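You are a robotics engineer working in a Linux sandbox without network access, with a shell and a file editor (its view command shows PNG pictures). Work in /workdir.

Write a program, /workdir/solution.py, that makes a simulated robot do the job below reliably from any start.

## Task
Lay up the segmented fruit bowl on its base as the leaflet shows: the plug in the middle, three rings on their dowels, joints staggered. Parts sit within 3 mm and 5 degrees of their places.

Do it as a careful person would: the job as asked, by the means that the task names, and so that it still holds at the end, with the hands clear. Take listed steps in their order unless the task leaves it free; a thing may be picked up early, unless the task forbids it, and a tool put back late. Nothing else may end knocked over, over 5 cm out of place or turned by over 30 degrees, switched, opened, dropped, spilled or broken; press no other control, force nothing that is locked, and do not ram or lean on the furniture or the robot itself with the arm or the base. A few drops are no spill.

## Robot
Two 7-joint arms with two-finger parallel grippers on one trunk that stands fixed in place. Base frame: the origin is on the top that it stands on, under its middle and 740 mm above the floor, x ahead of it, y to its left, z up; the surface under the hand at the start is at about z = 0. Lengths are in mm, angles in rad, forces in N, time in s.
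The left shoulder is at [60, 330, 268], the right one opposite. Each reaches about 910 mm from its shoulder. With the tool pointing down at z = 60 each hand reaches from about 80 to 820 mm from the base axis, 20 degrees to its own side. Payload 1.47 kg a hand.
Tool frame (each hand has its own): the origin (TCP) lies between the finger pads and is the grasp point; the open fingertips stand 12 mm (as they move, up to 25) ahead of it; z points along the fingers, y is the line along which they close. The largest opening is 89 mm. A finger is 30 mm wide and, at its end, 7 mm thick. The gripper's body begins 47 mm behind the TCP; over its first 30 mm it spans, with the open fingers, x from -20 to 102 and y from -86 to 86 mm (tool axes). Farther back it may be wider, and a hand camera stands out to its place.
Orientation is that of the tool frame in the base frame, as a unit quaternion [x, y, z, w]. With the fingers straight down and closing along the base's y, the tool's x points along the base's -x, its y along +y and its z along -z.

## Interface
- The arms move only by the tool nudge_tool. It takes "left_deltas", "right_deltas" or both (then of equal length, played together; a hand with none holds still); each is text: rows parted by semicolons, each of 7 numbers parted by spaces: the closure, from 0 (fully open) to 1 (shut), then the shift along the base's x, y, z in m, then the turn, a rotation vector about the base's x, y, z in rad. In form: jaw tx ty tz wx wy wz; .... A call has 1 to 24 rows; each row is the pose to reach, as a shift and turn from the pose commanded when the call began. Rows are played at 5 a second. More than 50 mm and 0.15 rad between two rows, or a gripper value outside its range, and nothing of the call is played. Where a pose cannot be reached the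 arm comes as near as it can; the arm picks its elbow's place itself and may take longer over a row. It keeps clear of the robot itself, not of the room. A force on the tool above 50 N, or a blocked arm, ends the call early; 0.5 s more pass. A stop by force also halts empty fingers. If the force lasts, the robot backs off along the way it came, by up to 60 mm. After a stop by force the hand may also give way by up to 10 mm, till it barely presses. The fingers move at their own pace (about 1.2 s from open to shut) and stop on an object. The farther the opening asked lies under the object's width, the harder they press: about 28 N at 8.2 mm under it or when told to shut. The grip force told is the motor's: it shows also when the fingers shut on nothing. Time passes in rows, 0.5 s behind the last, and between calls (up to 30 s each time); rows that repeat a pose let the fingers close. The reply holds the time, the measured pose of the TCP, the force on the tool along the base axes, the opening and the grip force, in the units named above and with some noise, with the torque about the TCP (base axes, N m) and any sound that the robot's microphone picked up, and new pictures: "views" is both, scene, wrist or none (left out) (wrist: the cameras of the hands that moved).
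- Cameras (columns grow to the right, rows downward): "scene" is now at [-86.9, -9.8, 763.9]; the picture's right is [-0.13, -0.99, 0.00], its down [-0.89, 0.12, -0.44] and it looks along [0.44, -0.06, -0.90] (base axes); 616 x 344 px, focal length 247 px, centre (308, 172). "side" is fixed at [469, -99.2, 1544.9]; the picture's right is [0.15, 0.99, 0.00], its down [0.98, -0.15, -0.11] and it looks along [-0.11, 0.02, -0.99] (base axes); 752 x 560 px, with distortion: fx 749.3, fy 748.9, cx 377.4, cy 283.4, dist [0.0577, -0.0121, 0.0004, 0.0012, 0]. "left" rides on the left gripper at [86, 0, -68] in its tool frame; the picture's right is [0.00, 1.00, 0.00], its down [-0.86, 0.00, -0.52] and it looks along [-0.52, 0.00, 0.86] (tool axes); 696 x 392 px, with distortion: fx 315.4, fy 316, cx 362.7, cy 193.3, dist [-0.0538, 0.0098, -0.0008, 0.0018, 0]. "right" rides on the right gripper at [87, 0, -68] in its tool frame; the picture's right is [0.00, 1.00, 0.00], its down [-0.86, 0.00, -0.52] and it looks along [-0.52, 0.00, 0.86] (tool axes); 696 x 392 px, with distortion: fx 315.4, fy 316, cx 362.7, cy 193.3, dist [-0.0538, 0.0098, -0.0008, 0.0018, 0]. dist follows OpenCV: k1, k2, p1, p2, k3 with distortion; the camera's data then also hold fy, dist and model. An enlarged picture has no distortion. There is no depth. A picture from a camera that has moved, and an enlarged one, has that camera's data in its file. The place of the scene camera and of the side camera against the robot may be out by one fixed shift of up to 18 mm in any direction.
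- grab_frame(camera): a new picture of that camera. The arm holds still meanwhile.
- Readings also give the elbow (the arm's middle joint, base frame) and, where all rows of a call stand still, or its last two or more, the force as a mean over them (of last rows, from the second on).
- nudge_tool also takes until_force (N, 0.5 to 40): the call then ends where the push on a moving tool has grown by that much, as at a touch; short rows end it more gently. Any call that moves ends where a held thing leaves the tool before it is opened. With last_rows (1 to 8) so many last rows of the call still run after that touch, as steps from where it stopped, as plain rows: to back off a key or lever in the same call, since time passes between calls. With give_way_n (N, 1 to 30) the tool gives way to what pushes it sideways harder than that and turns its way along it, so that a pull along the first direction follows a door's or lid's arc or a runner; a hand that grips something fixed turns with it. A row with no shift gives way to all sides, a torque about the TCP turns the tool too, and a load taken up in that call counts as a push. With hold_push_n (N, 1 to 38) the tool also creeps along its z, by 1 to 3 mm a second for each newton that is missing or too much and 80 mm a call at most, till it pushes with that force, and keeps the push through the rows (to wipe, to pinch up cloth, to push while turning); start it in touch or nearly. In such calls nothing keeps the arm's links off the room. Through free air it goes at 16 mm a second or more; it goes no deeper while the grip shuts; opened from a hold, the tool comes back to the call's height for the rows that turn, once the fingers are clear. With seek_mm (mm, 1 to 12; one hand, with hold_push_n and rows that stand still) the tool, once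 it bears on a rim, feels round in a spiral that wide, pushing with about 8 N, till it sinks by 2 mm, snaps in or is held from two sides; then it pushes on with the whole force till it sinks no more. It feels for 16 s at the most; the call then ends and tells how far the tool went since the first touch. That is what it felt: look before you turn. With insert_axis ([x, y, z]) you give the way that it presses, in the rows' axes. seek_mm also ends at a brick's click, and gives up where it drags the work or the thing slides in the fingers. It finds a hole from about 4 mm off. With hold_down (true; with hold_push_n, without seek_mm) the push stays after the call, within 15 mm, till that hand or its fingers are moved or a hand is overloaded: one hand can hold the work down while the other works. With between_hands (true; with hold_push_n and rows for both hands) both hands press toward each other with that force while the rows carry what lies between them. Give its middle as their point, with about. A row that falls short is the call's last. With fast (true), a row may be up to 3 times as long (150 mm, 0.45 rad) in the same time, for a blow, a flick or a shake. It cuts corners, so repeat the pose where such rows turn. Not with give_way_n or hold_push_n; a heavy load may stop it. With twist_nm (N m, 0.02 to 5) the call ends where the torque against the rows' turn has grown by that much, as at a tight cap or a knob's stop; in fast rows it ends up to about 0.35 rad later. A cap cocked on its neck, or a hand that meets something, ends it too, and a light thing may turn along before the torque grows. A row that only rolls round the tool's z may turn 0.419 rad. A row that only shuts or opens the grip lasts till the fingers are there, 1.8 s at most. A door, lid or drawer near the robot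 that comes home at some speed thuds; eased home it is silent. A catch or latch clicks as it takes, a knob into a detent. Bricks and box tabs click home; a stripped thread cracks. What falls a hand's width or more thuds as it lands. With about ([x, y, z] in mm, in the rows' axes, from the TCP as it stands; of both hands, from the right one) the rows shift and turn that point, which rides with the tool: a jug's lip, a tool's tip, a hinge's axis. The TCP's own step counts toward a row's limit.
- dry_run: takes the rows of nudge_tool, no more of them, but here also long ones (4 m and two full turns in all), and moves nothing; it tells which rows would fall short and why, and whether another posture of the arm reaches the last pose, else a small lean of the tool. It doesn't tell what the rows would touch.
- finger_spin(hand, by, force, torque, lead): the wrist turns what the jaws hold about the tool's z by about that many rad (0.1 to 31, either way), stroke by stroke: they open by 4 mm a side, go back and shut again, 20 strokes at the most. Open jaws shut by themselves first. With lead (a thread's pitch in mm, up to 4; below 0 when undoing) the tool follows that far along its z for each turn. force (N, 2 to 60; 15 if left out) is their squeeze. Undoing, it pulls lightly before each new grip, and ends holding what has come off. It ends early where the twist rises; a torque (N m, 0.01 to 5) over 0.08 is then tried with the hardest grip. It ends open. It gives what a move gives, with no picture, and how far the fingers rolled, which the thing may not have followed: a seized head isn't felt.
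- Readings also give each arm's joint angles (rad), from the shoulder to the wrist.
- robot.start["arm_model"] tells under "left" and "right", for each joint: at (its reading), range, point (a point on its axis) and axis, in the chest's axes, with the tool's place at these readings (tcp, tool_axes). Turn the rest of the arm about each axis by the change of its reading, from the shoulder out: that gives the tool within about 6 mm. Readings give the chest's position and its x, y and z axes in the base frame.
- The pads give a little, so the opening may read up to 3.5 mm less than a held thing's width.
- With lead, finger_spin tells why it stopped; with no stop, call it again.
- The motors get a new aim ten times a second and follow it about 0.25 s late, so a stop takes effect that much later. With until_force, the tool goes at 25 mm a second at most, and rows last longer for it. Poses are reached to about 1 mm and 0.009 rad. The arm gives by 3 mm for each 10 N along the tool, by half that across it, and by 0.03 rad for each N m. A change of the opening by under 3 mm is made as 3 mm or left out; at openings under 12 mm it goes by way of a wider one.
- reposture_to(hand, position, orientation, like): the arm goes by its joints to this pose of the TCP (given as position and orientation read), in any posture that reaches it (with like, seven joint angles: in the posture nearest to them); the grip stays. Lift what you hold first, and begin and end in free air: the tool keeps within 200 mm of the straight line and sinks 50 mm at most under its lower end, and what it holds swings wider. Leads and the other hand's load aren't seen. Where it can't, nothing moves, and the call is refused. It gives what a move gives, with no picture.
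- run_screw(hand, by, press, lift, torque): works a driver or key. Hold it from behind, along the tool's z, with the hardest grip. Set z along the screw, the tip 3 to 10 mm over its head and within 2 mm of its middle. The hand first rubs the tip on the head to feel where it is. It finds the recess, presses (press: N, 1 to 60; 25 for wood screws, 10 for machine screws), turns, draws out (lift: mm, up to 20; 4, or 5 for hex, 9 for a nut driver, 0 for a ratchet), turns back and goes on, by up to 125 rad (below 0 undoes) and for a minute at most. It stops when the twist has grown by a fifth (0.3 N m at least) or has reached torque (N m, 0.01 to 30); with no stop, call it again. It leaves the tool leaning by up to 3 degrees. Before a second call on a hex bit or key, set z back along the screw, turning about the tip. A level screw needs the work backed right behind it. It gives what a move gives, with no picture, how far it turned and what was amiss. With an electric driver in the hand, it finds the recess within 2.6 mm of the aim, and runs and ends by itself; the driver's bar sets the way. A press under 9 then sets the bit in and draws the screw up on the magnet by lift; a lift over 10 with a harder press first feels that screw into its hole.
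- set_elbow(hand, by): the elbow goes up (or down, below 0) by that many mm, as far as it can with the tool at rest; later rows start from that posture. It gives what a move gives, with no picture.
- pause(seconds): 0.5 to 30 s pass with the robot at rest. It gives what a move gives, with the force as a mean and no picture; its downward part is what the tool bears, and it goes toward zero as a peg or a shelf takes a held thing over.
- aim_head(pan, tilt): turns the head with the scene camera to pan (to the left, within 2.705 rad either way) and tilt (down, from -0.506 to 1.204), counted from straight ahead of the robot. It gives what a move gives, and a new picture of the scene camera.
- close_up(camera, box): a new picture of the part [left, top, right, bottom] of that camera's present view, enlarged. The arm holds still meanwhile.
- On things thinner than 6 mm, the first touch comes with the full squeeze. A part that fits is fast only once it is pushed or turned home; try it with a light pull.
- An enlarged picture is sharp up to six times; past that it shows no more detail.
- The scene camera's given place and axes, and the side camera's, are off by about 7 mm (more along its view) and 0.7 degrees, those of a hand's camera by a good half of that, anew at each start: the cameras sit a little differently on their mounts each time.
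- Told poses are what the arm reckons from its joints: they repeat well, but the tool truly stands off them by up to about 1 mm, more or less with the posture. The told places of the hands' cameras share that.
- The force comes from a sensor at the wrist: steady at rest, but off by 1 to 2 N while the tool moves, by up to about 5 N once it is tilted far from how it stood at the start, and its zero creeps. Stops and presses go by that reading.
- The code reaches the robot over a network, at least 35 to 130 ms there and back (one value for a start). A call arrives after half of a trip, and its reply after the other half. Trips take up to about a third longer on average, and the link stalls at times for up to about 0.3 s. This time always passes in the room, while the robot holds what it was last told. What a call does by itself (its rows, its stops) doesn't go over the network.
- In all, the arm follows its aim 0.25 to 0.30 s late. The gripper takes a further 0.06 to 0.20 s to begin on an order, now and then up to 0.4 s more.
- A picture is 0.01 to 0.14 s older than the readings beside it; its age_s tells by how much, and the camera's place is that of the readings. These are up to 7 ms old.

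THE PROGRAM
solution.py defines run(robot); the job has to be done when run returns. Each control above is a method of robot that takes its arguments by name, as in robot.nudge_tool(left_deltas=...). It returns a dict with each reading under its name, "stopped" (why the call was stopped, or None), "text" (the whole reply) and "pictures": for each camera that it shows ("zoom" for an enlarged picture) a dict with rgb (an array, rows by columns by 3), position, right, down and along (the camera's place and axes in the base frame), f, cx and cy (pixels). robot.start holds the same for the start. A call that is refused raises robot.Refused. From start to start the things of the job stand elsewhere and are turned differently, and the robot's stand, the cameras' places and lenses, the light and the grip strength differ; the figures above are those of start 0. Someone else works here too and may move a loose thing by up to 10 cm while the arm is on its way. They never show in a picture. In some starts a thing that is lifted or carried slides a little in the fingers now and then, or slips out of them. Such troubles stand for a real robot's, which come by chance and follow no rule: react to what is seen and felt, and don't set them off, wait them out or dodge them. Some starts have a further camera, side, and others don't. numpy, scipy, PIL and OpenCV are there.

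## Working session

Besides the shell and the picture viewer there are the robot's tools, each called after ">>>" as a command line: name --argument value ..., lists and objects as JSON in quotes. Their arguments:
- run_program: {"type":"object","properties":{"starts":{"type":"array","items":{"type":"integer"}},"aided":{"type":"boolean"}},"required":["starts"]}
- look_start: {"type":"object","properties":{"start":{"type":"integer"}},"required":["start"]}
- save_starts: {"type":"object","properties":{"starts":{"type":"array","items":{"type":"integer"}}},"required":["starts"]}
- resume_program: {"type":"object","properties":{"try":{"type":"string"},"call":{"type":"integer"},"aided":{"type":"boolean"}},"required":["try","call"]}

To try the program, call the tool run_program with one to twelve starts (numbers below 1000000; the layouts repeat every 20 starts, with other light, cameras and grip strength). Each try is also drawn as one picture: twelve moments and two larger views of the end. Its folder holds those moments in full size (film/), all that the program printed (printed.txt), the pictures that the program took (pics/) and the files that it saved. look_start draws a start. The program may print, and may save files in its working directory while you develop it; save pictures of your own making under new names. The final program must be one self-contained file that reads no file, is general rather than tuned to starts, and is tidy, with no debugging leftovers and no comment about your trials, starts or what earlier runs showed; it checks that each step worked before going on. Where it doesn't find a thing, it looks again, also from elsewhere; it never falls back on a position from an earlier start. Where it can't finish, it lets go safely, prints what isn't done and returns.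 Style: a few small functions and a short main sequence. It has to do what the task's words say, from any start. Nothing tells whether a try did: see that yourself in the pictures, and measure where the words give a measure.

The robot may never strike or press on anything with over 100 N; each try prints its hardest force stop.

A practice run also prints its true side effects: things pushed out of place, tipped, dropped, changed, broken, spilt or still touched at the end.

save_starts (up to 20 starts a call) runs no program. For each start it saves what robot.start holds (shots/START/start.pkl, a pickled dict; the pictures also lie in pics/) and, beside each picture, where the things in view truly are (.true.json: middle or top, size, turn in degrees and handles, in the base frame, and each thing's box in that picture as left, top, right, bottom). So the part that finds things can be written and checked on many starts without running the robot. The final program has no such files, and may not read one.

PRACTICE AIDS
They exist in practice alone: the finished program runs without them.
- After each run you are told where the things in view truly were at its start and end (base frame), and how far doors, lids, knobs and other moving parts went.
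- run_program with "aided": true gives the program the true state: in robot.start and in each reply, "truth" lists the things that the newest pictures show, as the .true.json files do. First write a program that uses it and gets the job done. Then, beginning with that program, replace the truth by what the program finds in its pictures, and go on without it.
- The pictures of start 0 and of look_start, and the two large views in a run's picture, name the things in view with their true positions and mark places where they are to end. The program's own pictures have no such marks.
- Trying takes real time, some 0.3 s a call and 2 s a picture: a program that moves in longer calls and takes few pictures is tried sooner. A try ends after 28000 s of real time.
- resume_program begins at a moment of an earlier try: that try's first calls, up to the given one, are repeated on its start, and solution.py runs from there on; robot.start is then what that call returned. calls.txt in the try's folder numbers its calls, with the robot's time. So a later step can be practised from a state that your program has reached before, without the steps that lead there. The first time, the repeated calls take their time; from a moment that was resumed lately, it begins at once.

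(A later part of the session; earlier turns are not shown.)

View /workdir/work/a.png

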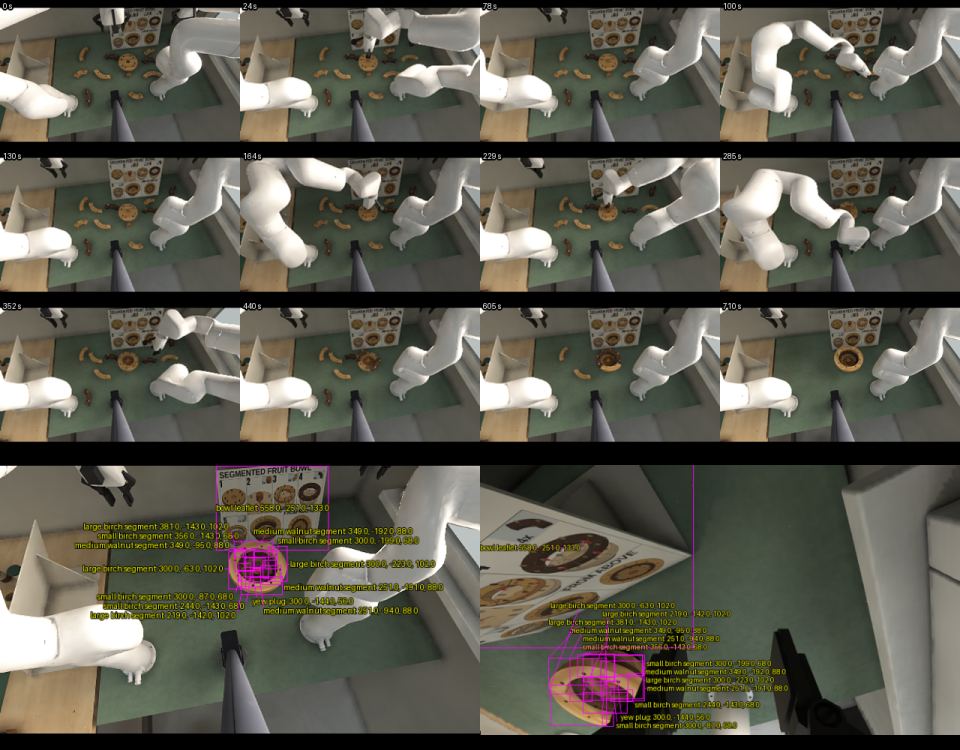

